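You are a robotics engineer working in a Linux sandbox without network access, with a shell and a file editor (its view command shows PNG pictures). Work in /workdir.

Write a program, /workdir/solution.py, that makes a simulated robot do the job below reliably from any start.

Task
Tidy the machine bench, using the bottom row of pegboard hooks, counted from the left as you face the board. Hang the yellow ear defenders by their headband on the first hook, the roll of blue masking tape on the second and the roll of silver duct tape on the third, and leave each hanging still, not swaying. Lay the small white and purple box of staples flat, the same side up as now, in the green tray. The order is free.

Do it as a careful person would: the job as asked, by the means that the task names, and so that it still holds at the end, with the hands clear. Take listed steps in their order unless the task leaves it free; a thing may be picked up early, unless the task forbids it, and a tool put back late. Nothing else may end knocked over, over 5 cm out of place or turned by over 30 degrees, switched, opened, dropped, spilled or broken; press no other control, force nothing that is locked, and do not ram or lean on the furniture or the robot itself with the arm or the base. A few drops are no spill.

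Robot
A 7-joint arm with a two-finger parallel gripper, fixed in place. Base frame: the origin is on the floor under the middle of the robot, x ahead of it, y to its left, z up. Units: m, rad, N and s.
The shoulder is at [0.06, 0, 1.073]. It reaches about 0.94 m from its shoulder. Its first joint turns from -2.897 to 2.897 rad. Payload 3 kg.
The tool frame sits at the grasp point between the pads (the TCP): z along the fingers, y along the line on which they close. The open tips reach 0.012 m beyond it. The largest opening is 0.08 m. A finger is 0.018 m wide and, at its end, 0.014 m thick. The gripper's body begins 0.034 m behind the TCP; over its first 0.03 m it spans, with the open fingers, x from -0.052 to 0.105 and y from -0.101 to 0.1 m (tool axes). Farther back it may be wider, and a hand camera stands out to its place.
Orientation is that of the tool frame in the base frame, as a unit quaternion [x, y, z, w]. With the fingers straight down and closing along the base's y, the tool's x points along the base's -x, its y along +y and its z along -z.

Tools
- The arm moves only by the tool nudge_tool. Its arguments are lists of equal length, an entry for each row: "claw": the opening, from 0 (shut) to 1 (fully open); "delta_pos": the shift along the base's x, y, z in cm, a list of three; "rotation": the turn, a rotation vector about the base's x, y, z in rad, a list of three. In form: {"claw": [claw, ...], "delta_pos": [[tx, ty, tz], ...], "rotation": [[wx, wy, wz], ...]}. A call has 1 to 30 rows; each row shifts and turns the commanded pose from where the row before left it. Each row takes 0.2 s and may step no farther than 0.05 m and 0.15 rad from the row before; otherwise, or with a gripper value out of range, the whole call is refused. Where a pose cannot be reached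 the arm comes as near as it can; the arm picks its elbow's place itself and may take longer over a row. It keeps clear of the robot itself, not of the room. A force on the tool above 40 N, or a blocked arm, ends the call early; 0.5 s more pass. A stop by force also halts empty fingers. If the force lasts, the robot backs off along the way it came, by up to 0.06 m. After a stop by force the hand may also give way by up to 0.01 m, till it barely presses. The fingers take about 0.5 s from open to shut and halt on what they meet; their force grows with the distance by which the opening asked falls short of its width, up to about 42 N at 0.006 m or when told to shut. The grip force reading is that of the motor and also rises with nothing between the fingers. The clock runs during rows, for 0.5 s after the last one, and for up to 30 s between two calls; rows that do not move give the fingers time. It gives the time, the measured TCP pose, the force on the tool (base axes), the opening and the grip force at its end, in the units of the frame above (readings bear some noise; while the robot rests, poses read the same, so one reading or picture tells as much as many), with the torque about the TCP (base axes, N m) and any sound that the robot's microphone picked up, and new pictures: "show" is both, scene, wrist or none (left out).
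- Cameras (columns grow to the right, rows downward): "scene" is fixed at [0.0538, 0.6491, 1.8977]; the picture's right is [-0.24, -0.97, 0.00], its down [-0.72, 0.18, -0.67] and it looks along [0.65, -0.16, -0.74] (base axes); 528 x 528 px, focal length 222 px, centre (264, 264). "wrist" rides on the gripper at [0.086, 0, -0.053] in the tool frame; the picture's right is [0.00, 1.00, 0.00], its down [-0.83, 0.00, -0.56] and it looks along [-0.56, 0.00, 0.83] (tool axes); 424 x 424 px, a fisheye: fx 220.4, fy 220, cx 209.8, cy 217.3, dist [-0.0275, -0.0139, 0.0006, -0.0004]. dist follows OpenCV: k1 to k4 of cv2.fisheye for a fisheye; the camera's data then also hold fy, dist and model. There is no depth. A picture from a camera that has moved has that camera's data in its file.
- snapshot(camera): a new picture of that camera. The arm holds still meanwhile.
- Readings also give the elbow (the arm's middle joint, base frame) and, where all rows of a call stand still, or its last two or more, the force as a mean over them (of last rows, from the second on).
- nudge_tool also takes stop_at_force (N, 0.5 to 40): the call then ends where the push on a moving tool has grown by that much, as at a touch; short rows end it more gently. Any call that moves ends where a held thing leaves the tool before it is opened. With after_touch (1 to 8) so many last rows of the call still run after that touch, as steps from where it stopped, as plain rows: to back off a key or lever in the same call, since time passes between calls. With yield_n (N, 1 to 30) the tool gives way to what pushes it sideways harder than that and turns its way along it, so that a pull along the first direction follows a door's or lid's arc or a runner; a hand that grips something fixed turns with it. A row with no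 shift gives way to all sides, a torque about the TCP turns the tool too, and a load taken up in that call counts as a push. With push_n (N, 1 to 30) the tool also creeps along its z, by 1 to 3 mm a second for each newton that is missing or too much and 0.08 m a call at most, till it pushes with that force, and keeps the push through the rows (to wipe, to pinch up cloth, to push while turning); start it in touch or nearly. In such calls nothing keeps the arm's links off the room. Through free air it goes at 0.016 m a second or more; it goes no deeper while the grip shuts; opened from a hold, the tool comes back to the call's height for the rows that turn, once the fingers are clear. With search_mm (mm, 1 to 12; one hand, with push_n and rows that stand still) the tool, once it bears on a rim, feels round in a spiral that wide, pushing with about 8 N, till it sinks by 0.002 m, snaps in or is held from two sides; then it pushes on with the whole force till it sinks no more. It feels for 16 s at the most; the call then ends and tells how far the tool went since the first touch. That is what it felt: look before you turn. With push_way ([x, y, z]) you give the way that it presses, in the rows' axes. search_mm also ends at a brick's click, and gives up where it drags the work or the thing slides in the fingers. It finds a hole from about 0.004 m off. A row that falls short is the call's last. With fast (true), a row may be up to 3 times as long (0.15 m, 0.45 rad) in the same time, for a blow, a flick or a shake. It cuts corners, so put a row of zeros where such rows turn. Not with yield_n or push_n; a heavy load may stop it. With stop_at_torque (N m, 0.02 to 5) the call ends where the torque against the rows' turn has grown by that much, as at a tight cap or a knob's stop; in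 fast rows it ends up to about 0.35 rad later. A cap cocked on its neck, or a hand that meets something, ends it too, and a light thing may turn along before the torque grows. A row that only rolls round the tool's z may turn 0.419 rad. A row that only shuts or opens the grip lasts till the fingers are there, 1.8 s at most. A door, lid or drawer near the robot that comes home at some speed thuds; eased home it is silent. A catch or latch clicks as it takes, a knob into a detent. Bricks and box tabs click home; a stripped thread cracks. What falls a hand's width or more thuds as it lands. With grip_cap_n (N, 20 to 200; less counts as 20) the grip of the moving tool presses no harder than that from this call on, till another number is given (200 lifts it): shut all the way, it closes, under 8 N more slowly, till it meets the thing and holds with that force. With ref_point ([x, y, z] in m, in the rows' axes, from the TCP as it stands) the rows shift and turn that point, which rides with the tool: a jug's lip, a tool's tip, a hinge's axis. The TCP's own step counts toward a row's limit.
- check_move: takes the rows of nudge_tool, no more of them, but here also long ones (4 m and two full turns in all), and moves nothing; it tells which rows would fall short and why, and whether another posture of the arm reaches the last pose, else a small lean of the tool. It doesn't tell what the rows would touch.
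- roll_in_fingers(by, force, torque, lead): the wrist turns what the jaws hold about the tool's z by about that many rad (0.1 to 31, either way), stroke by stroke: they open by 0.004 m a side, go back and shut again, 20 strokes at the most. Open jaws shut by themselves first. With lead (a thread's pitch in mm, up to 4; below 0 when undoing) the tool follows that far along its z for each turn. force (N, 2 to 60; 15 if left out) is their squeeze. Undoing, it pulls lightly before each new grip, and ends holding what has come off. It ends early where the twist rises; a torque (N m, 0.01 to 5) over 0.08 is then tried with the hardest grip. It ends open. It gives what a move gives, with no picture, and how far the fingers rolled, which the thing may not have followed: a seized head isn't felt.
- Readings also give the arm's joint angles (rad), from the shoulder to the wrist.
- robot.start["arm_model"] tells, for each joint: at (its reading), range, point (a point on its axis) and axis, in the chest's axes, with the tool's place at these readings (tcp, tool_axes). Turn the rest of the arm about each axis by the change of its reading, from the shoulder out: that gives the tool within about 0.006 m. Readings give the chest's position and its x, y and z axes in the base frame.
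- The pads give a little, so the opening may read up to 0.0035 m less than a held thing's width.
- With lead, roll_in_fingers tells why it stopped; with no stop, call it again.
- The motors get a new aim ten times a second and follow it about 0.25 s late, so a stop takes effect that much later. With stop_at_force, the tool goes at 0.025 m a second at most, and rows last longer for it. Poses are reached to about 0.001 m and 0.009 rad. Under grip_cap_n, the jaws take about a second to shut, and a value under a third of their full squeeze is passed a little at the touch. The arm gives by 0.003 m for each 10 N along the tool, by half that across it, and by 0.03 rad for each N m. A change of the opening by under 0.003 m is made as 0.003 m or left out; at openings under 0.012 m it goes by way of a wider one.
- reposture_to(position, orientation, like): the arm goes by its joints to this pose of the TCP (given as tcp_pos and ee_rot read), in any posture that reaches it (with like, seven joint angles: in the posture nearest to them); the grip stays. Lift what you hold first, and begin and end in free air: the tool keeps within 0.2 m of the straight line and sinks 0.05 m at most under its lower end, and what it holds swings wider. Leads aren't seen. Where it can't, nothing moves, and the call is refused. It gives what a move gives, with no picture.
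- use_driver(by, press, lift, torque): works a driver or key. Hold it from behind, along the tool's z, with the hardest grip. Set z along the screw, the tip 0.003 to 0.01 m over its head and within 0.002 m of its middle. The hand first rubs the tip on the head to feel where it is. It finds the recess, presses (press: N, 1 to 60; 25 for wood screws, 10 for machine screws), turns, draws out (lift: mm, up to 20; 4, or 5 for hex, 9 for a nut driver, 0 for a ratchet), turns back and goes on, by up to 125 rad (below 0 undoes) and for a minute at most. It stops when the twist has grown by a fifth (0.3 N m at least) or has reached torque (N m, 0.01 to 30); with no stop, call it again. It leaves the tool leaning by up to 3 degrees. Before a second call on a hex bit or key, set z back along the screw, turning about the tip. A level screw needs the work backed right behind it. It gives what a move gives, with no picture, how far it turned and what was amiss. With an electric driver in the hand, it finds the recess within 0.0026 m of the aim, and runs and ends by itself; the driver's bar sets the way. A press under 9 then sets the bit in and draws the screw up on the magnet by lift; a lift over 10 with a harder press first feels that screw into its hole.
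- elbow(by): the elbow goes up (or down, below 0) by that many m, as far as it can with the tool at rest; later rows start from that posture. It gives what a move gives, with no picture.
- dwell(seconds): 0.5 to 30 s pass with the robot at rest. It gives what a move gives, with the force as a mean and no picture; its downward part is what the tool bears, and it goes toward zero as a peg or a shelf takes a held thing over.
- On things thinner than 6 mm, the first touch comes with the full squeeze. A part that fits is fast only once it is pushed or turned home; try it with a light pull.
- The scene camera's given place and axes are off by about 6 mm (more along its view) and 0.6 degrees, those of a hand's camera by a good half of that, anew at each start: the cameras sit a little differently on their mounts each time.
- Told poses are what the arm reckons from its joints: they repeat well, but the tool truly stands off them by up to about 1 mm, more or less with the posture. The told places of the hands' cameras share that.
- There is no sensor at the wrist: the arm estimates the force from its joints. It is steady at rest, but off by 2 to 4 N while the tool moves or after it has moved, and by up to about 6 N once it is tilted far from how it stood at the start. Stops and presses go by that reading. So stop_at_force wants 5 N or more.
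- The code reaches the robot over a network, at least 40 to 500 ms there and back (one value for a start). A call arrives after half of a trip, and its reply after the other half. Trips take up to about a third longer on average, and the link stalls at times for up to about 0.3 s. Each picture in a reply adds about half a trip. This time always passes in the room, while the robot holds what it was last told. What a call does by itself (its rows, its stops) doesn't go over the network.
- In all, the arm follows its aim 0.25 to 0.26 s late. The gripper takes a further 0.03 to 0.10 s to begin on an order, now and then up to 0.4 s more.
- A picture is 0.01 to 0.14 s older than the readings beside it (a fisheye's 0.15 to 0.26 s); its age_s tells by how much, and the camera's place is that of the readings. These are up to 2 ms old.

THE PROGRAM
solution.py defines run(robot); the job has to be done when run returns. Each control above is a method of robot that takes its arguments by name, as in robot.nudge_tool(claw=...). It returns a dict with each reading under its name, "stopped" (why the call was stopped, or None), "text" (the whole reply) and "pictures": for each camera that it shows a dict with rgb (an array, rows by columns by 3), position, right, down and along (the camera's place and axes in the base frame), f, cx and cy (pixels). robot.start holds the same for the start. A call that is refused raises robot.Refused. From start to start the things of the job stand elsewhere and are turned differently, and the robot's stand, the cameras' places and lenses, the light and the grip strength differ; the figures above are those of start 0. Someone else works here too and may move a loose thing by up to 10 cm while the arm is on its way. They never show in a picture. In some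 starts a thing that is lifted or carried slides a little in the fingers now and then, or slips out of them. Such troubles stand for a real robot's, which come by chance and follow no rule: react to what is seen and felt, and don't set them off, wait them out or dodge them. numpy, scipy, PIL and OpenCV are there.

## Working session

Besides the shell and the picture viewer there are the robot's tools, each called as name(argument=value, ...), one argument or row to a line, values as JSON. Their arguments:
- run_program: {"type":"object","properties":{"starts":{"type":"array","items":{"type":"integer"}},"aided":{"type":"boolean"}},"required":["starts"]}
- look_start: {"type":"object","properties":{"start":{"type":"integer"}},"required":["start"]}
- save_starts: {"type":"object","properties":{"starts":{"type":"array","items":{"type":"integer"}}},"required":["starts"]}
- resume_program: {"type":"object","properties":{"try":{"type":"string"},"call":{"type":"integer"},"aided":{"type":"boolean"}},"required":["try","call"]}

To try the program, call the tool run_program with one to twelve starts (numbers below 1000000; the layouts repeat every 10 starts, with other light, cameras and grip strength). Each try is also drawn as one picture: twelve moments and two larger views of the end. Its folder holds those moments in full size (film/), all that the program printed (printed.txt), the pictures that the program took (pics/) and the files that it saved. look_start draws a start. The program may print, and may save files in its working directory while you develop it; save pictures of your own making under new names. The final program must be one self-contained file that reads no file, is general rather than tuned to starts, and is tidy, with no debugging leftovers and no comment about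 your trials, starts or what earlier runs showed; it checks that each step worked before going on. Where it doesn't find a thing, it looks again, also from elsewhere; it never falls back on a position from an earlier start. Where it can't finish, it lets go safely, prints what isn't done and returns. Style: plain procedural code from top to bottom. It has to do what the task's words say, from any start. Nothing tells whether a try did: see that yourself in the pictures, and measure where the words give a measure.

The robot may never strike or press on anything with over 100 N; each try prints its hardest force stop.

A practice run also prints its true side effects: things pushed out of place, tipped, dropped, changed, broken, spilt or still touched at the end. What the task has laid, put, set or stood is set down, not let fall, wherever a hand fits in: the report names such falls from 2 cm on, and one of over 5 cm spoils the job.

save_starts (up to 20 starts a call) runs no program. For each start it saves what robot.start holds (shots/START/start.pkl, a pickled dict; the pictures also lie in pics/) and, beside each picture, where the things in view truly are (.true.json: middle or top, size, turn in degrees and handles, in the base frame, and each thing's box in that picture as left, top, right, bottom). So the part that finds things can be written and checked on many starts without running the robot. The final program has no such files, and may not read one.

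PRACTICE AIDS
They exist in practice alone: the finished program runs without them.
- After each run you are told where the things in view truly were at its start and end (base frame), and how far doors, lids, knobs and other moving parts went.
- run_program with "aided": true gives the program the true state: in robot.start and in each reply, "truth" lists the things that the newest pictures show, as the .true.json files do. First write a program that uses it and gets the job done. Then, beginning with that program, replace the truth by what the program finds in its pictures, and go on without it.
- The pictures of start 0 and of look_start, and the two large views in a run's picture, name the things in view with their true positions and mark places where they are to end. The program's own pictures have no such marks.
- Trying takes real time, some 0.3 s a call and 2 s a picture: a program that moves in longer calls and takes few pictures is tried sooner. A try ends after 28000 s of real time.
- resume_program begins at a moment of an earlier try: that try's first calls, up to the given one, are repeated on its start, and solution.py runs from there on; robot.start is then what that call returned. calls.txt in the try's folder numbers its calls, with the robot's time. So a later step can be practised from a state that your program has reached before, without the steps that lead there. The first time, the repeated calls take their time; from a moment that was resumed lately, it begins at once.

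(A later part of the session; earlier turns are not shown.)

```bash
cd /workdir/dev; cat src/10_head.py src/15_shapes.py src/20_arm.py
```

```text
"""Tidy the machine bench: hang three things on the pegboard, lay the staple box in the tray.

Poses are 4 x 4 matrices in the room frame, which is set up from the pegboard as the wrist camera
finds it: the origin lies on the floor under the board, 0.075 m left of the first hook; x points into
the wall, y to the left and z up. The state of the work is passed round as `s`.
"""
from functools import partial
from itertools import product
from types import SimpleNamespace

import cv2
import numpy as np
from scipy.optimize import least_squares
from scipy.spatial.distance import cdist
from scipy.spatial.transform import Rotation

X, Y, Z = np.eye(3)
inv = np.linalg.inv

BENCH_TOP = 0.88
BENCH_MIDDLE = (-0.37, -0.47)
BORER_TABLE = 0.925
# The heights on which loose things may lie, each with its x and y range.
LEVELS = {BENCH_TOP: ((-0.69, 0.0), (-1.04, -0.10)), BORER_TABLE: ((-0.60, -0.10), (-1.04, -0.66))}
HOLE_PITCH = 0.0254
# What stands round the pegboard and has to be kept clear of: x, y and z ranges.
FURNITURE = np.array([
    [[0.0, 1.0], [-3.0, 2.0], [0.0, 3.0]],            # wall
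    [[-0.105, 0.0], [-0.74, -0.17], [1.29, 1.326]],   # shelf
    [[-0.093, 0.0], [-0.50, -0.17], [1.29, 1.364]],   # jars on the shelf
    [[-0.09, 0.0], [-0.9, 0.0], [1.6, 1.8]],          # upper row of hooks
    [[-0.09, 0.0], [-0.88, -0.74], [1.40, 1.6]],      # hooks further right
    [[-0.58, -0.10], [-1.12, -0.70], [0.0, 0.925]],   # borer: base and table
    [[-0.38, -0.28], [-1.12, -0.74], [0.0, 0.975]],   # borer: fence
    [[-0.37, -0.13], [-0.95, -0.87], [0.0, 1.2]],     # borer: column and spindle
    [[-0.41, -0.11], [-0.985, -0.84], [1.15, 1.29]],  # borer: head
    [[-0.30, -0.12], [-0.985, -0.84], [1.2, 1.45]],   # borer: motor
    [[-0.54, -0.30], [-1.02, -0.97], [1.22, 1.42]],   # borer: feed lever
    [[-0.52, -0.362], [-0.243, -0.178], [0.0, 0.928]],  # nailer: body
    [[-0.52, -0.362], [-0.229, -0.192], [0.0, 0.941]],  # nailer: top of the body
    [[-0.60, -0.415], [-0.232, 0.02], [0.0, 0.93]],   # nailer: handle and magazine
    [[-0.21, -0.11], [-0.378, -0.125], [0.0, 0.899]],  # offcut
    [[-0.173, -0.135], [-0.378, -0.125], [0.0, 0.913]],  # moulding on the offcut
])
# On the way from place to place the hand also stays above the loose things and out of the hook row.
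NO_THROUGHWAY = np.vstack([FURNITURE, [[[-0.8, 0.0], [-1.2, 0.1], [0.0, 1.0]],
                                       [[-0.1, 0.0], [-0.9, 0.0], [1.3, 1.6]]]])
OPEN_SPACE = (-0.46, -0.50, 1.16), (-0.40, -0.35, 1.45)  # where the hand can turn freely: two opposite corners

EAR, BLUE, DUCT, BOX, TRAY = "ear defenders", "masking tape", "duct tape", "staple box", "tray"
SLACK = {EAR: 0.012, BLUE: 0.024, DUCT: 0.023, BOX: 0.016}  # how much wider than a grip the fingers open
SURE = {EAR: 0.6, BLUE: 0.7, DUCT: 0.7, BOX: 0.72, TRAY: 0.7}  # a likeness that leaves no doubt
# How far from the board, and how far under its hook's bar, a thing's origin is to hang.
SEAT = {EAR: (0.053, 0.130), BLUE: (0.031, 0.038), DUCT: (0.049, 0.038)}
PUSH_LENGTH = 0.1  # how far a thing is pushed out of a tight spot


# ---------------------------------------------------------------- geometry

def shift(*place):
    pose = np.eye(4)
    pose[:3, 3] = np.hstack(place)
    return pose


def turn(axis, angle=1.0):
    pose = np.eye(4)
    pose[:3, :3] = cv2.Rodrigues(np.asarray(axis, float) * angle)[0]
    return pose


def frame(x_axis, y_axis, z_axis):
    pose = np.eye(4)
    pose[:3, :3] = np.column_stack([x_axis, y_axis, z_axis])
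    return pose


def moved(pose, points):
    return np.asarray(points) @ pose[:3, :3].T + pose[:3, 3]


def turn_between(start, end):
    return Rotation.from_matrix(end[:3, :3] @ start[:3, :3].T).as_rotvec()


def distance(one, other):
    return np.linalg.norm(one[:3, 3] - other[:3, 3])


def box_gaps(boxes, points):
    """The distance of each point (rows) from each box (columns); below zero inside it."""
    beyond = np.maximum(boxes[:, :, 0] - points[:, None], points[:, None] - boxes[:, :, 1])
    return np.linalg.norm(np.maximum(beyond, 0), axis=2) + np.minimum(beyond.max(axis=2), 0)


def grid(xs, ys, zs):
    return np.stack(np.meshgrid(xs, ys, zs, indexing="ij"), -1).reshape(-1, 3).astype(float)


def hand_pose(place, pitch=0.0, heading=0.0, roll=0.0):
    """Fingers down and camera towards the robot; then rolled, pitched forward and turned left."""
    return shift(place) @ turn(Z, heading) @ turn(Y, -pitch) @ frame(-X, Y, -Z) @ turn(Z, roll)


# ---------------------------------------------------------------- the things

def band(colour, inner, outer, width, start=0.0, end=2 * np.pi, middle=0.0):
    """Convex pieces that make up a ring, or a part of one, round the z axis."""
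    angles = np.linspace(start, end, 21)
    return [(colour, np.array([(radius * np.cos(angle), middle + radius * np.sin(angle), z)
                               for angle in angles[i:i + 2] for radius in (inner, outer)
                               for z in (-width / 2, width / 2)])) for i in range(20)]


def cup(colour, side, sections):
    angles = np.linspace(0, 2 * np.pi, 20, endpoint=False)
    return [(colour, np.array([(side * x, 0.049 * size * np.cos(angle), 0.041 * size * np.sin(angle))
                               for x, size in sections for angle in angles]))]


def brick(colour, length, width, height, faces):
    """Points on the faces of a brick that lie across its first two or all three axes."""
    half = np.array([length, width, height]) / 2
    points = grid(*(np.linspace(-size, size, 2 + int(size / 0.006)) for size in half))
    return [(colour, points[np.isclose(np.abs(points), half)[:, :faces].any(axis=1)])]


def shape(pieces, *lies):
    """A thing made of convex pieces, and the ways it can lie: each a turn, and how many headings look unlike."""
    colours, corners = zip(*pieces)
    return SimpleNamespace(colours=colours, points=np.vstack(corners), lies=lies,
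                           cuts=np.cumsum([len(piece) for piece in corners])[:-1],
                           middles=np.array([piece.mean(axis=0) for piece in corners]))


# z is up as a thing lies at first. The ear defenders' origin is between the cups, y towards the headband.
FLAT, ON_EDGE, ON_END = np.eye(4), turn(X, np.pi / 2), turn(Y, np.pi / 2)
SHAPES = {
    BLUE: shape(band("blue", 0.041, 0.056, 0.025) + band("any", 0.038, 0.041, 0.025), (FLAT, 1), (ON_EDGE, 18)),
    DUCT: shape(band("grey", 0.041, 0.0575, 0.048) + band("any", 0.038, 0.041, 0.048), (FLAT, 1), (ON_EDGE, 18)),
    EAR: shape(band("dark", 0.048, 0.057, 0.028, -0.35, np.pi + 0.35, 0.083)
               + [piece for side in (-1, 1) for piece in
                  cup("black", side, ((0.012, 0.88), (0.017, 0.98), (0.027, 0.98)))
                  + cup("yellow", side, ((0.027, 1.0), (0.045, 0.92), (0.056, 0.72), (0.06, 0.45)))],
               (turn(X, -0.2), 36), (ON_END, 36)),
    BOX: shape(brick("grey", 0.1, 0.04, 0.025, 3), (FLAT, 18), (ON_EDGE, 18), (ON_END, 18)),
    TRAY: shape(brick("green", 0.2, 0.3, 0.07, 2), (FLAT, 18)),
}


def resting(name, lie, level):
    """The pose in which a thing that is turned like `lie` touches a level."""
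    lie = frame(*lie[:3, :3].T)
    return shift(0, 0, level - moved(lie, SHAPES[name].points)[:, 2].min()) @ lie


# ---------------------------------------------------------------- the arm and its clearance

def arm_chain(s, joints):
    """The tool's pose, and a point on the axis and the axis of each joint."""
    model = s.robot.start["arm_model"]
    link = s.base @ shift(s.robot.start["chest position"]) @ frame(*s.robot.start["chest axes"])
    points, axes = [], []
    for angle, at, point, axis in zip(joints, model["at"], model["point"], model["axis"]):
        points.append(moved(link, point))
        axes.append(link[:3, :3] @ axis)
        joint = turn(axis, angle - at)
        joint[:3, 3] = point - joint[:3, :3] @ point
        link = link @ joint
    return link @ shift(model["tcp"]) @ frame(*model["tool_axes"]), np.array(points), np.array(axes)


def solve_arm(s, target, seed):
    """Joint angles for a tool pose, near the seed and with the elbow up; None if out of reach."""
    low, high = (np.array(s.robot.start["arm_model"]["range"]) + [0.08, -0.08]).T
    low[3] = 0.55  # the elbow is straight at a little less than this
    joints = np.array(seed, float)
    for step in range(60):
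        tool, points, axes = arm_chain(s, joints)
        error = np.r_[target[:3, 3] - tool[:3, 3], 0.3 * turn_between(tool, target)]
        jacobian = np.r_[np.cross(axes, tool[:3, 3] - points).T, 0.3 * axes.T]
        outside = np.clip(joints, low, high) - joints
        stiffness = 1.0 * (outside != 0)
        upright = np.array([0, 0, 2e-5, 0, 4e-6, 0, 0])
        change = np.linalg.solve(jacobian.T @ jacobian + np.diag(stiffness + upright + 2e-4),
                                 jacobian.T @ error + stiffness * outside - upright * joints)
        if np.abs(change).max() < 2e-3 and step:
            break
        joints += change * min(1.0, 0.35 / np.abs(change).max(initial=1e-9))
    return joints if np.linalg.norm(error) < 0.002 and np.abs(outside).max() < 0.02 else None


def awkwardness(s, joints):
    low, high = np.array(s.robot.start["arm_model"]["range"]).T
    near_limit = np.maximum(0, 0.45 - np.minimum(joints - low, high - joints)).sum()
    return 0.8 * abs(joints[2]) + 0.3 * abs(joints[4]) + 3 * near_limit + 2 * max(0, joints[4] - 1)


def points_down(tool):
    return tool[2, 2] < -0.4


def posture_for(s, *way):
    """The cost and the joint angles of the best posture at the first pose for going on through the others."""
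    place = moved(inv(s.base), way[-1][:3, 3])
    best = (np.inf, None)
    twists, bend = ([0], 1.4) if points_down(way[-1]) else ([0, -1.3, 1.3], 0.2)
    for wrist in grid(twists, [bend], [-2.9, -1.3, 0.3, 1.7]):
        joints, cost = [np.arctan2(place[1], place[0]), 0.1, 0, 1.7, *wrist], 0
        for target in way[::-1]:
            joints = solve_arm(s, target, joints)
            gap = arm_gap(s, joints) if s.knows_room and joints is not None else 1.0
            if joints is None or gap < 0.003 or points_down(target) and (abs(joints[2]) > 1 or joints[5] < 0.2):
                break
            cost = max(cost, awkwardness(s, joints) + 80 * max(0, 0.02 - gap))
        else:
            best = (cost, joints) if cost < best[0] else best
    return best


def finger_points(opening):
    """Corners of the two fingers in the tool frame: tip, slanting part and root of each."""
    outlines = [[(0, 0.012), (0.014, 0.012), (0, -0.009), (0.015, -0.009)],
                [(0, -0.009), (0.015, -0.009), (0.012, -0.027), (0.026, -0.025)],
                [(0.012, -0.027), (0.026, -0.025), (0.011, -0.036), (0.026, -0.036)]]
    return np.array([[(x, side * (opening / 2 + y), z) for y, z in outline for x in (-0.009, 0.009)]
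                     for side in (-1, 1) for outline in outlines])


def hand_boxes(opening):
    """Boxes round the fingertips, the fingers' roots, the palm, the camera and the flange, in the tool frame."""
    tips, roots = opening / 2 + 0.015, opening / 2 + 0.026
    return np.array([[[-0.009, 0.009], [-tips, tips], [-0.012, 0.012]],
                     [[-0.011, 0.011], [-roots, roots], [-0.034, -0.012]],
                     [[-0.024, 0.024], [-0.101, 0.101], [-0.05, -0.034]],
                     [[-0.032, 0.032], [-0.101, 0.101], [-0.1, -0.05]],
                     [[-0.052, 0.105], [-0.028, 0.028], [-0.1, -0.04]],
                     [[-0.088, 0.044], [-0.035, 0.035], [-0.155, -0.1]]])


def hand_points(opening):
    return np.vstack([grid(*(np.linspace(low, high, 2 + int((high - low) / 0.02)) for low, high in box))
                      for box in hand_boxes(opening)])


def arm_gap(s, joints):
    """The least distance of the wrist and forearm from the furniture."""
    tool, points, axes = arm_chain(s, joints)
    elbow, wrist = points[3], points[5]
    balls = [(moved(tool, (0, 0, z)), 0.05) for z in (-0.10, -0.15, -0.20, -0.25)]
    balls += [(wrist + axes[5] * 0.085 - axes[4] * back, 0.055) for back in (0, 0.1)]
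    balls += [(wrist + (elbow - wrist) * share, 0.07) for share in (0, 0.25, 0.5, 0.75, 1)]
    centres, radii = map(np.array, zip(*balls))
    return (box_gaps(FURNITURE, centres) - radii[:, None]).min()


def route_gap(s, stops):
    """What is left of the margin on the way through some postures; at its ends it may be as tight as they are."""
    outline = hand_points(0.08)
    if s.held:
        outline = np.vstack([outline, moved(s.in_hand, SHAPES[s.held].points[::5])])
    postures = np.vstack([np.linspace(one, other, 4 + int(6 * np.abs(other - one).max()))
                          for one, other in zip(stops, stops[1:])])
    hands = np.array([moved(arm_chain(s, joints)[0], outline) for joints in postures])
    gaps = np.array([min(arm_gap(s, joints), box_gaps(NO_THROUGHWAY, hand).min())
                     for joints, hand in zip(postures, hands)])
    margins = [gap + 0.1 * np.linalg.norm(hands - hand, axis=2).max(axis=1)
               for gap, hand in ((gaps[0] - 0.005, hands[0]), (max(0.02, gaps[-1] - 0.005), hands[-1]))]
    return np.min(gaps - np.minimum(np.minimum(*margins), 0.045))


# ---------------------------------------------------------------- moving

def tool_pose(s, reply=None):
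    reply = reply or s.reply
    return s.base @ shift(reply["tcp_pos"]) @ turn(Rotation.from_quat(reply["ee_rot"]).as_rotvec())


def rows_through(s, targets, step):
    """Rows for nudge_tool that lead in straight lines through the poses."""
    start, shifts, turns = inv(s.base) @ tool_pose(s), [], []
    for target in targets:
        end = inv(s.base) @ target
        way, twist = end[:3, 3] - start[:3, 3], turn_between(start, end)
        count = 1 + int(max(np.linalg.norm(way) / step, np.linalg.norm(twist) / min(0.13, 4 * step)))
        shifts += [list(100 * way / count)] * count
        turns += [list(twist / count)] * count
        start = end
    return shifts, turns


def nudge(s, shifts, turns, **options):
    claw = [s.opening / 0.08] * len(shifts)
    s.reply = s.robot.nudge_tool(claw=claw, delta_pos=shifts, rotation=turns, **options)
    TRACE(s, "nudge")
    check_hold(s)
    return s.reply["stopped"] is None


def check_hold(s):
    if s.held and s.reply["width"] < 0.01:
        name, s.held = s.held, None
        raise RuntimeError(f"the {name} slipped out of the fingers")


def glide(s, *targets, step=0.035, touch=None):
    """Move the tool in straight lines. False if it was stopped, e.g. by a push of `touch` newtons."""
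    shifts, turns = rows_through(s, targets, step)
    options = {"stop_at_force": touch} if touch else {}
    return all(nudge(s, shifts[i:i + 30], turns[i:i + 30], **options) for i in range(0, len(shifts), 30))


def set_fingers(s, opening):
    s.opening = opening
    nudge(s, [[0, 0, 0]] * 3, [[0, 0, 0]] * 3)


def way_to(s, joints, target):
    """The tool's poses on the way by the joints from here to a target."""
    return [arm_chain(s, q)[0] for q in np.linspace(s.reply["joint angles"], joints, 13)[1:-1]] + [target]


def reposture(s, joints, target):
    """Go by the joints to a tool pose. If the arm refuses, lead the tool a part of that way in rows."""
    goal, way = inv(s.base) @ target, way_to(s, joints, target)
    for first in (0, 4, 8):
        try:
            s.reply = s.robot.reposture_to(position=list(goal[:3, 3]), like=list(joints),
                                           orientation=list(Rotation.from_matrix(goal[:3, :3]).as_quat()))
            TRACE(s, f"reposture {np.round(joints, 2).tolist()}")
            break
        except s.robot.Refused as refusal:
            DEBUG("reposture refused", np.round(joints, 2).tolist(), refusal)
            if not glide(s, *way[first:first + 4]):
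                break
    check_hold(s)


def drawn_in(s, joints, share):
    """A posture some share nearer to the open space over the bench, the hand turned alike to the room or the arm."""
    tool, (shoulder, *_), _ = arm_chain(s, joints)
    here = tool[:3, 3]
    there = here + share * (np.clip(here, *OPEN_SPACE) - here)
    swing = np.arctan2(*(there - shoulder)[1::-1]) - np.arctan2(*(here - shoulder)[1::-1])
    nearer = [solve_arm(s, shift(there) @ turn(Z, angle) @ shift(-here) @ tool, joints) for angle in (0, swing)]
    return min((option for option in nearer if option is not None), key=partial(awkwardness, s), default=joints)


def clear_route(s, start, end):
    """The postures to pass between two others: the least detour that is clear, or else the clearest."""
    best = (route_gap(s, [start, end]), [])
    for share in (0.3, 0.6, 1):
        for stops in ([(start + end) / 2], [start], [end], [start, end], [start, (start + end) / 2, end]):
            if best[0] < 0:
                route = [drawn_in(s, joints, share) for joints in stops]
                best = max(best, (route_gap(s, [start, *route, end]), route), key=lambda option: option[0])
    DEBUG("  route", len(best[1]), "gap", round(best[0], 3))
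    if best[0] < -0.02:
        raise RuntimeError("there is no clear way for the arm")
    return best[1]


def travel(s, target, *onward):
    """Go through free air to a tool pose, in a posture from which the onward poses are in reach."""
    _, end = posture_for(s, target, *onward)
    if end is None:
        raise RuntimeError("a pose is out of reach")
    route = clear_route(s, np.array(s.reply["joint angles"]), end)
    for joints, pose in [(joints, arm_chain(s, joints)[0]) for joints in route] + [(end, target)]:
        gently = s.held and points_down(tool_pose(s)) and points_down(target)
        if not gently or glide(s, *way_to(s, joints, pose), step=0.02) and distance(tool_pose(s), pose) > 0.005:
            reposture(s, joints, pose)
        if s.reply["stopped"]:
            raise RuntimeError(f"the arm was stopped on its way: {s.reply['stopped']}")
```

```bash
cd /workdir/dev; cat src/30_cam.py src/40_board.py
```

```text
# ---------------------------------------------------------------- pictures

def look(s):
    """A new wrist picture, taken once the arm has settled."""
    nudge(s, [[0, 0, 0]], [[0, 0, 0]], show="wrist")
    return wrist_view(s, s.reply)


def wrist_view(s, reply):
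    picture = reply["pictures"]["wrist"]
    told = shift(picture["position"]) @ frame(picture["right"], picture["down"], picture["along"])
    return SimpleNamespace(rgb=picture["rgb"], lens=picture, told=told, reply=reply, colours=None, load=[])


def camera_pose(s, view):
    return s.base @ view.told @ s.mount


def lens_spread(lens, angle):
    return np.polyval([*np.asarray(lens["dist"])[::-1], 1.0], np.minimum(angle, 1.4) ** 2)


def project(s, view, points):
    """Pixels at which points appear in the fisheye picture."""
    local, lens = moved(inv(camera_pose(s, view)), points), view.lens
    sideways = np.hypot(local[..., 0], local[..., 1]) + 1e-9
    angle = np.arctan2(sideways, local[..., 2])
    scale = angle * lens_spread(lens, angle) / sideways
    return local[..., :2] * scale[..., None] * [lens["f"], lens["fy"]] + [lens["cx"], lens["cy"]]


def lens_rays(lens, pixels):
    """Unit rays through pixels, in the camera's axes."""
    flat = (pixels - [lens["cx"], lens["cy"]]) / [lens["f"], lens["fy"]]
    angle = radius = np.linalg.norm(flat, axis=-1) + 1e-9
    for _ in range(8):
        angle = radius / lens_spread(lens, angle)
    return np.concatenate([flat * (np.sin(angle) / radius)[..., None], np.cos(angle)[..., None]], -1)


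def on_plane(s, view, pixels, axis, level):
    """Where the rays through pixels meet the plane on which the given coordinate is `level`."""
    camera = camera_pose(s, view)
    rays = lens_rays(view.lens, pixels) @ camera[:3, :3].T
    return camera[:3, 3] + rays * ((level - camera[axis, 3]) / rays[..., axis])[..., None]


def sample(image, pixels):
    """An image's values at an array of pixels; zero outside."""
    pixels = np.float32(pixels)
    flat = pixels if pixels.ndim == 3 else pixels.reshape(1, -1, 2)
    values = cv2.remap(image, flat, None, cv2.INTER_LINEAR)
    return values.reshape(pixels.shape[:-1] + image.shape[2:])


def blur(image, sigma):
    return cv2.GaussianBlur(np.float32(image), (0, 0), sigma)


def open_view(s, view):
    """1 where the picture shows the room, 0 on the dark rim, the palm, the fingers and the view's load."""
    height, width = view.rgb.shape[:2]
    rays = lens_rays(view.lens, np.stack(np.meshgrid(np.arange(width), np.arange(height)), -1))
    tool = tool_pose(s, view.reply)
    camera = inv(tool) @ camera_pose(s, view)
    along = rays @ camera[:3, :3].T
    past_palm = along[..., 2] * (camera[0, 3] - 0.024) > along[..., 0] * (camera[2, 3] + 0.032)
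    mask = np.uint8(past_palm & (blur(view.rgb.max(axis=2), 1.5) > 7) & (rays[..., 2] > np.cos(1.12)))
    for part in [*finger_points(view.reply["width"]), *view.load]:
        cv2.fillConvexPoly(mask, cv2.convexHull(np.int32(project(s, view, moved(tool, part)))), 0)
    return np.float32(cv2.erode(mask, np.ones((7, 7), np.uint8)))


def tints(s, rgb, sigma=0.8):
    """Red over green, green over blue, and brightness: logarithms, all zero for the palm's white."""
    red, green, blue = np.moveaxis(np.log((blur(rgb, sigma) + 2) / s.white), -1, 0).astype(np.float32)
    return red - green, green - blue, (red + green + blue) / 3


def ramp(values, zero, one):
    return np.clip((values - zero) / (one - zero), 0, 1)


# ---------------------------------------------------------------- the pegboard and its hooks

def board_brown(s, rgb, sigma):
    warm, yellow, light = tints(s, rgb, sigma)
    return (warm > 0.2) & (yellow > 0.25) & (warm > 0.45 * yellow) & (light > -2.5)


def dark_spots(rgb, usable, size):
    """Centres of the dark spots of about the given radius in pixels."""
    red = rgb[..., 0] + 1.0
    depth = blur(red, size) / blur(red, 3.5 * size)
    window = np.ones((2 * int(2.5 * size) + 1,) * 2, np.uint8)
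    rows, columns = np.nonzero((depth == cv2.erode(depth, window)) & (depth < 0.95) & usable)
    inside = (np.minimum(rows, columns) > 0) & (rows < red.shape[0] - 1) & (columns < red.shape[1] - 1)
    rows, columns = rows[inside], columns[inside]
    offsets = []
    for down, right in ((0, 1), (1, 0)):
        before, after = depth[rows - down, columns - right], depth[rows + down, columns + right]
        offsets.append((before - after) / (2 * (before + after - 2 * depth[rows, columns]) + 1e-9))
    return np.column_stack([columns + offsets[0], rows + offsets[1]])


def board_plane(s, view):
    """The upright plane on which the holes in a picture form the pegboard's grid, or None."""
    camera = camera_pose(s, view)
    holes = dark_spots(view.rgb, board_brown(s, view.rgb, 3) & (open_view(s, view) > 0), 1.0)
    rays = lens_rays(view.lens, holes) @ camera[:3, :3].T
    rays = rays[rays[:, 2] > -0.4]
    if len(rays) < 60:
        return None
    rays = rays[::1 + len(rays) // 400]
    depths = 0.3 * 1.004 ** np.arange(270)
    best = (0, 0, 0)
    for heading in np.arctan2(*rays.mean(axis=0)[1::-1]) + np.arange(-1.2, 1.2, 0.01):
        ahead, left, up = moved(turn(Z, -heading), rays).T
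        phases = np.float32(2 * np.pi / HOLE_PITCH * depths[:, None, None]
                            * np.array([left, up]) / np.maximum(ahead, 0.1))
        agreement = np.hypot(np.cos(phases).mean(axis=2), np.sin(phases).mean(axis=2)).min(axis=1)
        best = max(best, (agreement.max(), heading, depths[agreement.argmax()]))
    agreement, heading, depth = best
    DEBUG("board_plane", len(rays), np.round(best, 3))
    if agreement < 0.3:
        return None
    return shift(camera[0, 3], camera[1, 3], 0) @ turn(Z, heading) @ shift(depth, 0, 0)


def board_sheet(s, view, ys, zs, out=0.0):
    """The picture laid flat on the board (rows go down it), and where that is in open view."""
    pixels = project(s, view, grid([-out], ys, zs).reshape(len(ys), len(zs), 3).transpose(1, 0, 2))
    return sample(np.float32(view.rgb), pixels), sample(open_view(s, view), pixels) > 0.99


def board_edge(s, view):
    """The y of the board's left edge."""
    ys = np.arange(0.8, -1.0, -0.002)
    sheet, seen = board_sheet(s, view, ys, np.arange(1.7, 1.2, -0.002))
    brown = cv2.morphologyEx(np.uint8(seen & board_brown(s, sheet, 1)), cv2.MORPH_OPEN, np.ones((5, 5)))
    _, labels, sizes, _ = cv2.connectedComponentsWithStats(brown)
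    board = labels == 1 + np.argmax(sizes[1:, cv2.CC_STAT_AREA])
    return ys[np.argmax(board.sum(axis=0) > 40)]


def steel(s, view):
    """How much each pixel looks like bare steel in front of the brown board."""
    blue = np.log(blur(view.rgb[..., 2], 0.6) + 2)
    grey = blue - np.log(blur(view.rgb[..., 0], 0.6) + 2)
    seen = open_view(s, view)
    board = (seen > 0) & board_brown(s, view.rgb, 1)
    lead = [layer - blur(layer * board, 8) / (blur(board, 8) + 1e-6) for layer in (grey, blue)]
    return np.float32(ramp(lead[0], 0.05, 0.6) * ramp(lead[1], -0.35, 0.25) * seen)


def hook_row(s, view):
    """Points on the strip of board between the shelf and the upper hooks, and the steel seen there."""
    points = 0.001 * grid([-2], range(-30, -700, -1), range(1450, 1570)).reshape(670, 120, 3)
    return points, sample(steel(s, view), project(s, view, points))


def hook_plate(s, view):
    """The pixel at which the first hook's broad plate appears."""
    points, metal = hook_row(s, view)
    return project(s, view, points.reshape(-1, 3)[np.argmax(blur(metal, 8))])


def calibrate(s, views):
    """Fit the board's plane and the camera's seat on the hand to the holes seen from several sides.

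    The hook's plate in the first two pictures settles which hole is which; then all holes have to lie
    on one grid. Returns the y and z of a hole, or None if the pictures do not agree.
    """
    base, sights = s.base, []
    plates = [(view, hook_plate(s, view)) for view in views[:2]]
    for view in views:
        _, y, z = camera_pose(s, view)[:3, 3]
        ys, zs = y + np.arange(0.3, -0.3, -0.001), z + np.arange(0.25, -0.25, -0.001)
        sheet, seen = board_sheet(s, view, ys, zs)
        usable = cv2.erode(np.uint8(seen & board_brown(s, sheet, 5)), np.ones((13, 13), np.uint8))
        spots = dark_spots(sheet, usable > 0, 2.5)
        points = np.column_stack([0 * spots[:, 0], [ys[0], zs[0]] - 0.001 * spots])
        sights.append((view, project(s, view, points)))

    def waves(change):
        s.base = shift(0.003 * change[0], 0, 0) @ turn(Z, 0.01 * change[1]) @ base
        s.mount = shift(0.003 * change[2:5]) @ turn(0.006 * change[5:8])
        return [np.exp(2j * np.pi / HOLE_PITCH * on_plane(s, view, pixels, 0, 0)[:, 1:])
                for view, pixels in sights]

    def plate_gap():
        return np.subtract(*[on_plane(s, view, pixel, 0, -0.002) for view, pixel in plates])

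    def misfit(change, one_grid):
        seen = [np.vstack(waves(change))] if one_grid else waves(change)
        off_grid = np.vstack([np.angle(wave / wave.mean(axis=0)) for wave in seen]).ravel() / 0.2
        return np.r_[np.arcsinh(np.arcsinh(off_grid)), plate_gap() * (0 if one_grid else 3000), 3 * change[2:]]

    change = np.zeros(8)
    for one_grid in (False, True):
        change = least_squares(misfit, change, args=(one_grid,), max_nfev=25).x
        DEBUG("calibrate", change.round(2), [np.round(np.angle(w.mean(axis=0)/np.vstack(waves(change)).mean(axis=0))*4.04,1).tolist() for w in waves(change)], plate_gap().round(4))
    agreement = np.vstack(waves(change)).mean(axis=0)
    if np.abs(agreement).min() < 0.6 or np.abs(plate_gap()).max() > 0.008:
        return None
    return np.angle(agreement) * HOLE_PITCH / (2 * np.pi)


def hook_roots(s, views, hole):
    """Where the tops of the first three hooks' bars leave the board, from the left; None if not seen."""
    rows = [hook_row(s, view) for view in views]
    points, shanks = rows[0][0], np.mean([metal for _, metal in rows], axis=0)
    shanks = cv2.GaussianBlur(shanks, (0, 0), sigmaX=5, sigmaY=1.5)
    found = []
    for _ in range(3):
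        column, row = np.unravel_index(np.argmax(shanks), shanks.shape)
        if shanks[column, row] < 0.15:
            return None
        near = np.s_[max(0, column - 30):column + 31, max(0, row - 20):row + 21]
        weight = np.maximum(shanks[near] - 0.5 * shanks[column, row], 0)[..., None]
        found.append((points[near] * weight).sum(axis=(0, 1)) / weight.sum())
        shanks[max(0, column - 80):column + 81] = 0
    DEBUG("shanks", np.array(found)[:, 1:].ravel(), shanks.max())
    _, ys, zs = np.array(found).T
    ys = hole[0] + HOLE_PITCH * np.round((np.sort(ys)[::-1] - hole[0]) / HOLE_PITCH)
    return [np.array([0, y, zs.mean() - 0.007]) for y in ys] if np.ptp(zs) < 0.008 else None


def find_board(s):
    """Look round for the pegboard and set up the room frame. Returns a picture that faces it."""
    shoulder = arm_chain(s, s.reply["joint angles"])[1][0] * [1, 1, 0]

    def look_out(heading):
        target = hand_pose(shoulder + moved(turn(Z, heading), (0.42, 0, 1.42)), 0.9, heading)
        reposture(s, posture_for(s, target)[1], target)
        return look(s)

    here = tool_pose(s)
    inward = shoulder - here[:3, 3] * [1, 1, 0]
    glide(s, shift(inward * (1 - 0.36 / np.linalg.norm(inward)) + 0.04 * Z) @ here)
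    for heading in (0.3, 0.9, -0.3, -0.9, 1.5, -1.5):
        plane = board_plane(s, look_out(heading))
        if plane is not None:
            view = look_out(np.arctan2(plane[1, 0], plane[0, 0]))
            plane = board_plane(s, view)
        if plane is not None:
            s.base = inv(plane) @ s.base
            s.base = shift(0, -board_edge(s, view), 0) @ s.base
            s.knows_room = True
            return view
    raise RuntimeError("the pegboard was not found")


def find_hooks(s):
    """Find the pegboard, calibrate the wrist camera on it and measure the hooks."""
    facing = find_board(s)
    for left, out in ((0, 0), (0.05, 0.04), (-0.05, 0.02)):
        views = []
        for x, y, pitch, heading, roll in ((-0.30, -0.38, 1.0, 0, 0), (-0.27, -0.30, 1.65, 0, np.pi),
                                           (-0.20, -0.22, 1.65, 0.35, np.pi), (-0.20, -0.47, 1.65, -0.3, np.pi)):
            travel(s, hand_pose((x - out, y + left, 1.47), pitch, heading, roll))
            views.append(look(s))
        hole = calibrate(s, views + [facing])
        roots = None if hole is None else hook_roots(s, views, hole)
        if roots:
            back = shift(0, -0.075 - roots[0][1], 0)
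            s.base = back @ s.base
            return {name: moved(back, root) for name, root in zip((EAR, BLUE, DUCT), roots)}
    raise RuntimeError("the hooks were not found")
```

```bash
cd /workdir/dev; cat src/50_find.py
```

```text
# ---------------------------------------------------------------- finding the things

def colours(s, view):
    """For each colour: how well each pixel shows it, and how much better than the pixels round it."""
    if view.colours is None:
        warm, yellow, light = tints(s, view.rgb)
        brown = warm + yellow + 0.25 * np.minimum(light, 0)
        black = ramp(light, -0.7, -1.2) * ramp(brown, 0.4, 0.15) * ramp(warm, -0.2, -0.08)
        shown = {
            "blue": ramp(warm, 0, -0.25) * ramp(yellow, 0.05, -0.2),
            "green": ramp(warm, 0, -0.2) * ramp(yellow, 0.05, 0.25),
            "yellow": ramp(yellow - 1.6 * warm + 0.08 * np.minimum(light + 0.3, 0), 0.04, 0.18) * ramp(warm, 0, 0.05),
            "black": black, "dark": black,  # two names, so that cushions and headband count each by itself
            "purple": ramp(yellow - warm, -0.08, -0.2) * ramp(warm, -0.1, 0),
            "grey": ramp(brown, 0.30, 0.08) * ramp(light, -1.4, -0.9) * ramp(warm, -0.2, -0.08)}
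        seen = view.seen = open_view(s, view)
        around = blur(seen, 12) + 1e-6
        view.colours = {name: (np.float32(layer * seen), np.float32((layer - blur(layer * seen, 12) / around) * seen))
                        for name, layer in shown.items()}
    return view.colours


def paint(thing, pixels, depths, size):
    """A mask for each of a thing's colours, from the pixels of its corners; near pieces cover far ones."""
    names = sorted(set(thing.colours))
    labels = np.zeros(size, np.uint8)
    pieces = np.split(np.int32(16 * np.clip(pixels, -2000, 2000)), thing.cuts)
    for i in np.argsort(-depths):
        cv2.fillConvexPoly(labels, cv2.convexHull(pieces[i]), 1 + names.index(thing.colours[i]), shift=4)
    return {name: np.uint8(labels == 1 + i) for i, name in enumerate(names) if name != "any"}


def masks(s, view, name, pose):
    """Where a thing in this pose would show its colours in a picture."""
    thing = SHAPES[name]
    depths = np.linalg.norm(moved(pose, thing.middles) - camera_pose(s, view)[:3, 3], axis=1)
    return paint(thing, project(s, view, moved(pose, thing.points)), depths, view.rgb.shape[:2])


def halo(mask, width):
    return cv2.dilate(mask, cv2.getStructuringElement(cv2.MORPH_ELLIPSE, (2 * width + 1,) * 2)) - mask


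def likeness(s, views, name, pose):
    """From 0 to 1: do the pictures show the thing's colours inside its outline, and not round it?"""
    sums = {}
    for view in views:
        shown = colours(s, view)
        for colour, mask in masks(s, view, name, pose).items():
            sums[colour] = sums.get(colour, 1e-6) + np.array(
                [(layer * part).sum() for part in (mask, halo(mask, 8)) for layer in (shown[colour][0], view.seen)])
    return np.mean([inside / max(area, 250) - 0.7 * outside / rim for inside, area, outside, rim in sums.values()])


def label_side(s, views, pose):
    """Above zero if the box's purple label is on the broad face towards its z, below if on the other."""
    evidence = 0
    for view in views:
        x, y, z = moved(inv(pose), camera_pose(s, view)[:3, 3])
        face = grid(np.linspace(-0.045, 0.045, 31), np.linspace(-0.019, 0.019, 39), [0.0125 * np.sign(z)])
        pixels = project(s, view, moved(pose, face))
        purple = sample(colours(s, view)["purple"][0], pixels) - 0.03 * sample(view.seen, pixels)
        evidence += purple.mean() * np.sign(z) * max(0, abs(z) - 0.0125) / np.linalg.norm([x, y, z]) ** 3
    return evidence


def shows_purple(s, views, pose):
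    """Whether there is some of the label's purple within the outline of the box in this pose."""
    outlines = [masks(s, view, BOX, pose)["grey"] for view in views]
    purple = sum((colours(s, view)["purple"][0] * outline).sum() for view, outline in zip(views, outlines))
    return purple > 0.02 * sum((view.seen * outline).sum() for view, outline in zip(views, outlines))


def refine(s, views, name, start, freedoms, step=0.006, axes=np.eye(4)):
    """Shift (freedoms 0 to 2) and turn (3 to 5) a thing along some axes until its outline fits the pictures."""
    def fit(trial):
        return sum(cv2.mean(colours(s, view)[colour][1], mask)[0] * cv2.countNonZero(mask)
                   for view in views for colour, mask in masks(s, view, name, trial).items())

    best, pose = fit(start), start
    for _ in range(30):
        before = best
        for freedom in freedoms:
            for change in np.eye(6)[freedom] * [[step], [-step]]:
                way, twist = change.reshape(2, 3) @ axes[:3, :3].T
                trial = shift(pose[:3, 3] + way) @ turn(twist / 0.06) @ shift(-pose[:3, 3]) @ pose
                score = fit(trial)
                if score > best:
                    best, pose = score, trial
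                    break
        step /= 2 if best == before else 1
        if step < 0.0003:
            break
    if name in (BLUE, DUCT):  # a roll's turn about its own axis doesn't show
        pose = pose @ turn(Z, -turn_between(start, pose) @ pose[:3, 2])
    return pose


def lies_free(name, pose):
    """Whether a thing could lie there: over the bench and not sunk into the furniture."""
    (front, _), (_, left) = LEVELS[BENCH_TOP]
    gaps = box_gaps(FURNITURE, moved(pose, [(0, 0, 0), *SHAPES[name].points[::3]])).min(axis=1)
    return pose[0, 3] > front and pose[1, 3] < left and gaps[0] > 0 and np.mean(gaps < -0.008) < 0.15


def settle(s, views, name, guess):
    """The likeness and pose that fit best near a guess; tilted or raised only if that is clearly better."""
    pose = refine(s, views, name, guess, (0, 1, 5))
    score = likeness(s, views, name, pose)
    if 0.2 < score < 0.88 and name != TRAY:
        tilted = refine(s, views, name, pose, range(6))
        tilted_score = likeness(s, views, name, tilted) - 0.05
        score, pose = (tilted_score, tilted) if tilted_score > score else (score, pose)
    DEBUG("  settle", name, pose[:3, 3], "z", pose[:3, 2].round(2), round(np.arctan2(pose[1, 0], pose[0, 0]), 2), round(score, 2))
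    plausible = lies_free(name, pose) and (name != BOX or score > 0.75 or shows_purple(s, views, pose))
    return score * plausible, pose


def guesses(s, views, name, lie, headings, level):
    """The likeliest poses of a thing that lies on a level, by matching its plan with the pictures."""
    thing, rest, cell = SHAPES[name], resting(name, lie, level), 0.004
    xs, ys = (np.arange(low - 0.04, high + 0.04, cell) for low, high in LEVELS[level])
    maps = {}
    for colour in set(thing.colours) - {"any"}:
        height = moved(rest, thing.middles[np.array(thing.colours) == colour])[:, 2].mean()
        pixels = [project(s, view, grid(xs, ys, [height]).reshape(len(xs), len(ys), 3)) for view in views]
        shown = sum(sample(colours(s, view)[colour][0], at) for view, at in zip(views, pixels))
        maps[colour] = shown / np.maximum(sum(sample(view.seen, at) for view, at in zip(views, pixels)), 1)
    half = int(np.linalg.norm(thing.points, axis=1).max() / cell) + 6
    found = []
    for heading in np.arange(headings) * np.pi / 18:
        pose = turn(Z, heading) @ rest
        plan = paint(thing, moved(pose, thing.points)[:, 1::-1] / cell + half,
                     -moved(pose, thing.middles)[:, 2], (2 * half + 1,) * 2)
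        match = sum(cv2.filter2D(maps[colour], -1, mask / mask.sum() - halo(mask, 4) / halo(mask, 4).sum(),
                                 borderType=cv2.BORDER_CONSTANT)
                    for colour, mask in plan.items() if mask.any())[10:-10, 10:-10]
        for _ in range(5):
            i, j = np.unravel_index(np.argmax(match), match.shape)
            found.append((match[i, j], shift(xs[10 + i], ys[10 + j], 0) @ pose))
            match[max(0, i - 12):i + 13, max(0, j - 12):j + 13] = -1
    kept = []
    for score, pose in sorted(found, key=lambda guess: -guess[0]):
        new = all(distance(pose, other) > 0.05 or name == EAR and pose[:3, 1] @ other[:3, 1] < 0.5 for other in kept)
        if score > 0.1 and new and lies_free(name, pose):
            kept.append(pose)
    return kept[:10]


def locate(s, views, name, last_seen=None):
    """The likeness and the pose in which the pictures show a thing lying.

    Away from where it was last seen, it has to show beyond doubt and within a hand's move of there.
    """
    best = (0.0, None) if last_seen is None else settle(s, views, name, last_seen)
    if best[0] < SURE[name]:
        to_beat = 0 if last_seen is None else max(best[0] + 0.15, SURE[name])
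        found = [(likeness(s, views, name, pose), pose) for lie in SHAPES[name].lies
                 for level in ([BORER_TABLE] if name == TRAY else LEVELS) for pose in guesses(s, views, name, *lie, level)
                 if last_seen is None or distance(pose, last_seen) < 0.14]
        for score, guess in sorted(found, key=lambda guess: -guess[0])[:4]:
            fit = settle(s, views, name, guess) if score > max(0.1, best[0] - 0.25) else best
            best = fit if fit[0] > max(best[0], to_beat) else best
    return best


def survey(s, wanted):
    """Look over the bench and note where the loose things lie; from more places, till the wanted ones are sure."""
    scores = {name: 0.45 for name in [*s.to_do, TRAY]}
    s.places = {name: pose for name, pose in s.places.items() if name not in scores}
    for spots in ([(-0.46, -0.56, 1.17), (-0.46, -0.30, 1.17), (-0.275, -0.27, 1.17), (-0.275, -0.53, 1.17)],
                  [(-0.40, -0.66, 1.18), (-0.52, -0.72, 1.15), (-0.52, -0.84, 1.15)],
                  [(-0.54, -0.62, 1.15), (-0.52, -0.40, 1.13), (-0.36, -0.20, 1.13), (-0.24, -0.40, 1.12)],
                  [(-0.22, -0.50, 1.13), (-0.22, -0.66, 1.15)]):
        views = []
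        for pose in (hand_pose(spot, -0.28) for spot in spots):
            if posture_for(s, pose)[1] is not None:
                travel(s, pose)
                views.append(look(s))
        for name in [name for name in scores if views and scores[name] < SURE[name]]:
            score, pose = locate(s, views, name)
            if score > scores[name]:
                scores[name], s.places[name] = score, same_side_up(s, views, pose) if name == BOX else pose
        DEBUG("  survey", {name: round(score, 2) for name, score in scores.items()})
        s.doubtful = {name for name in scores if scores[name] < SURE[name]}
        if not s.doubtful & wanted:
            return


def same_side_up(s, views, pose):
    """The box's pose, turned over if need be so that its z points to the side that was up at first."""
    evidence = label_side(s, views, pose)
    DEBUG("  label", round(evidence, 2))
    if s.undisturbed:
        s.label_up = np.sign(evidence)
    return pose @ turn(X, np.pi) if evidence * s.label_up < 0 else pose


def look_again(s, name):
    """Bring a thing's place up to date from a new picture. Tells how far it has moved."""
    view, before = look(s), s.places.pop(name)
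    view.load = [moved(s.in_hand, SHAPES[s.held].points)] if s.held else []
    score, pose = locate(s, [view], name, before)
    if score < 0.45:
        raise RuntimeError(f"lost sight of the {name}")
    s.places[name] = same_side_up(s, [view], pose) if name == BOX else pose
    return np.abs(moved(s.places[name] - before, SHAPES[name].points)).max()


def check_in_hand(s):
    """See whether the held thing has slid or turned between the pads, and note how it sits now."""
    view, tool = look(s), tool_pose(s)
    start = tool @ s.in_hand
    pose = refine(s, [view], s.held, start, (0, 1, 2, 4), axes=tool)
    before, after = (likeness(s, [view], s.held, trial) for trial in (start, pose))
    DEBUG("  in hand", s.held, np.round([before, after], 2), "shift", (pose - start)[:3, 3] @ tool[:3, :3], "turn", turn_between(start, pose) @ tool[:3, :3])
    if after < 0.35:
        raise RuntimeError(f"the {s.held} does not sit in the fingers as it was taken")
    if after > before + 0.03:
        s.in_hand = inv(tool) @ pose
```

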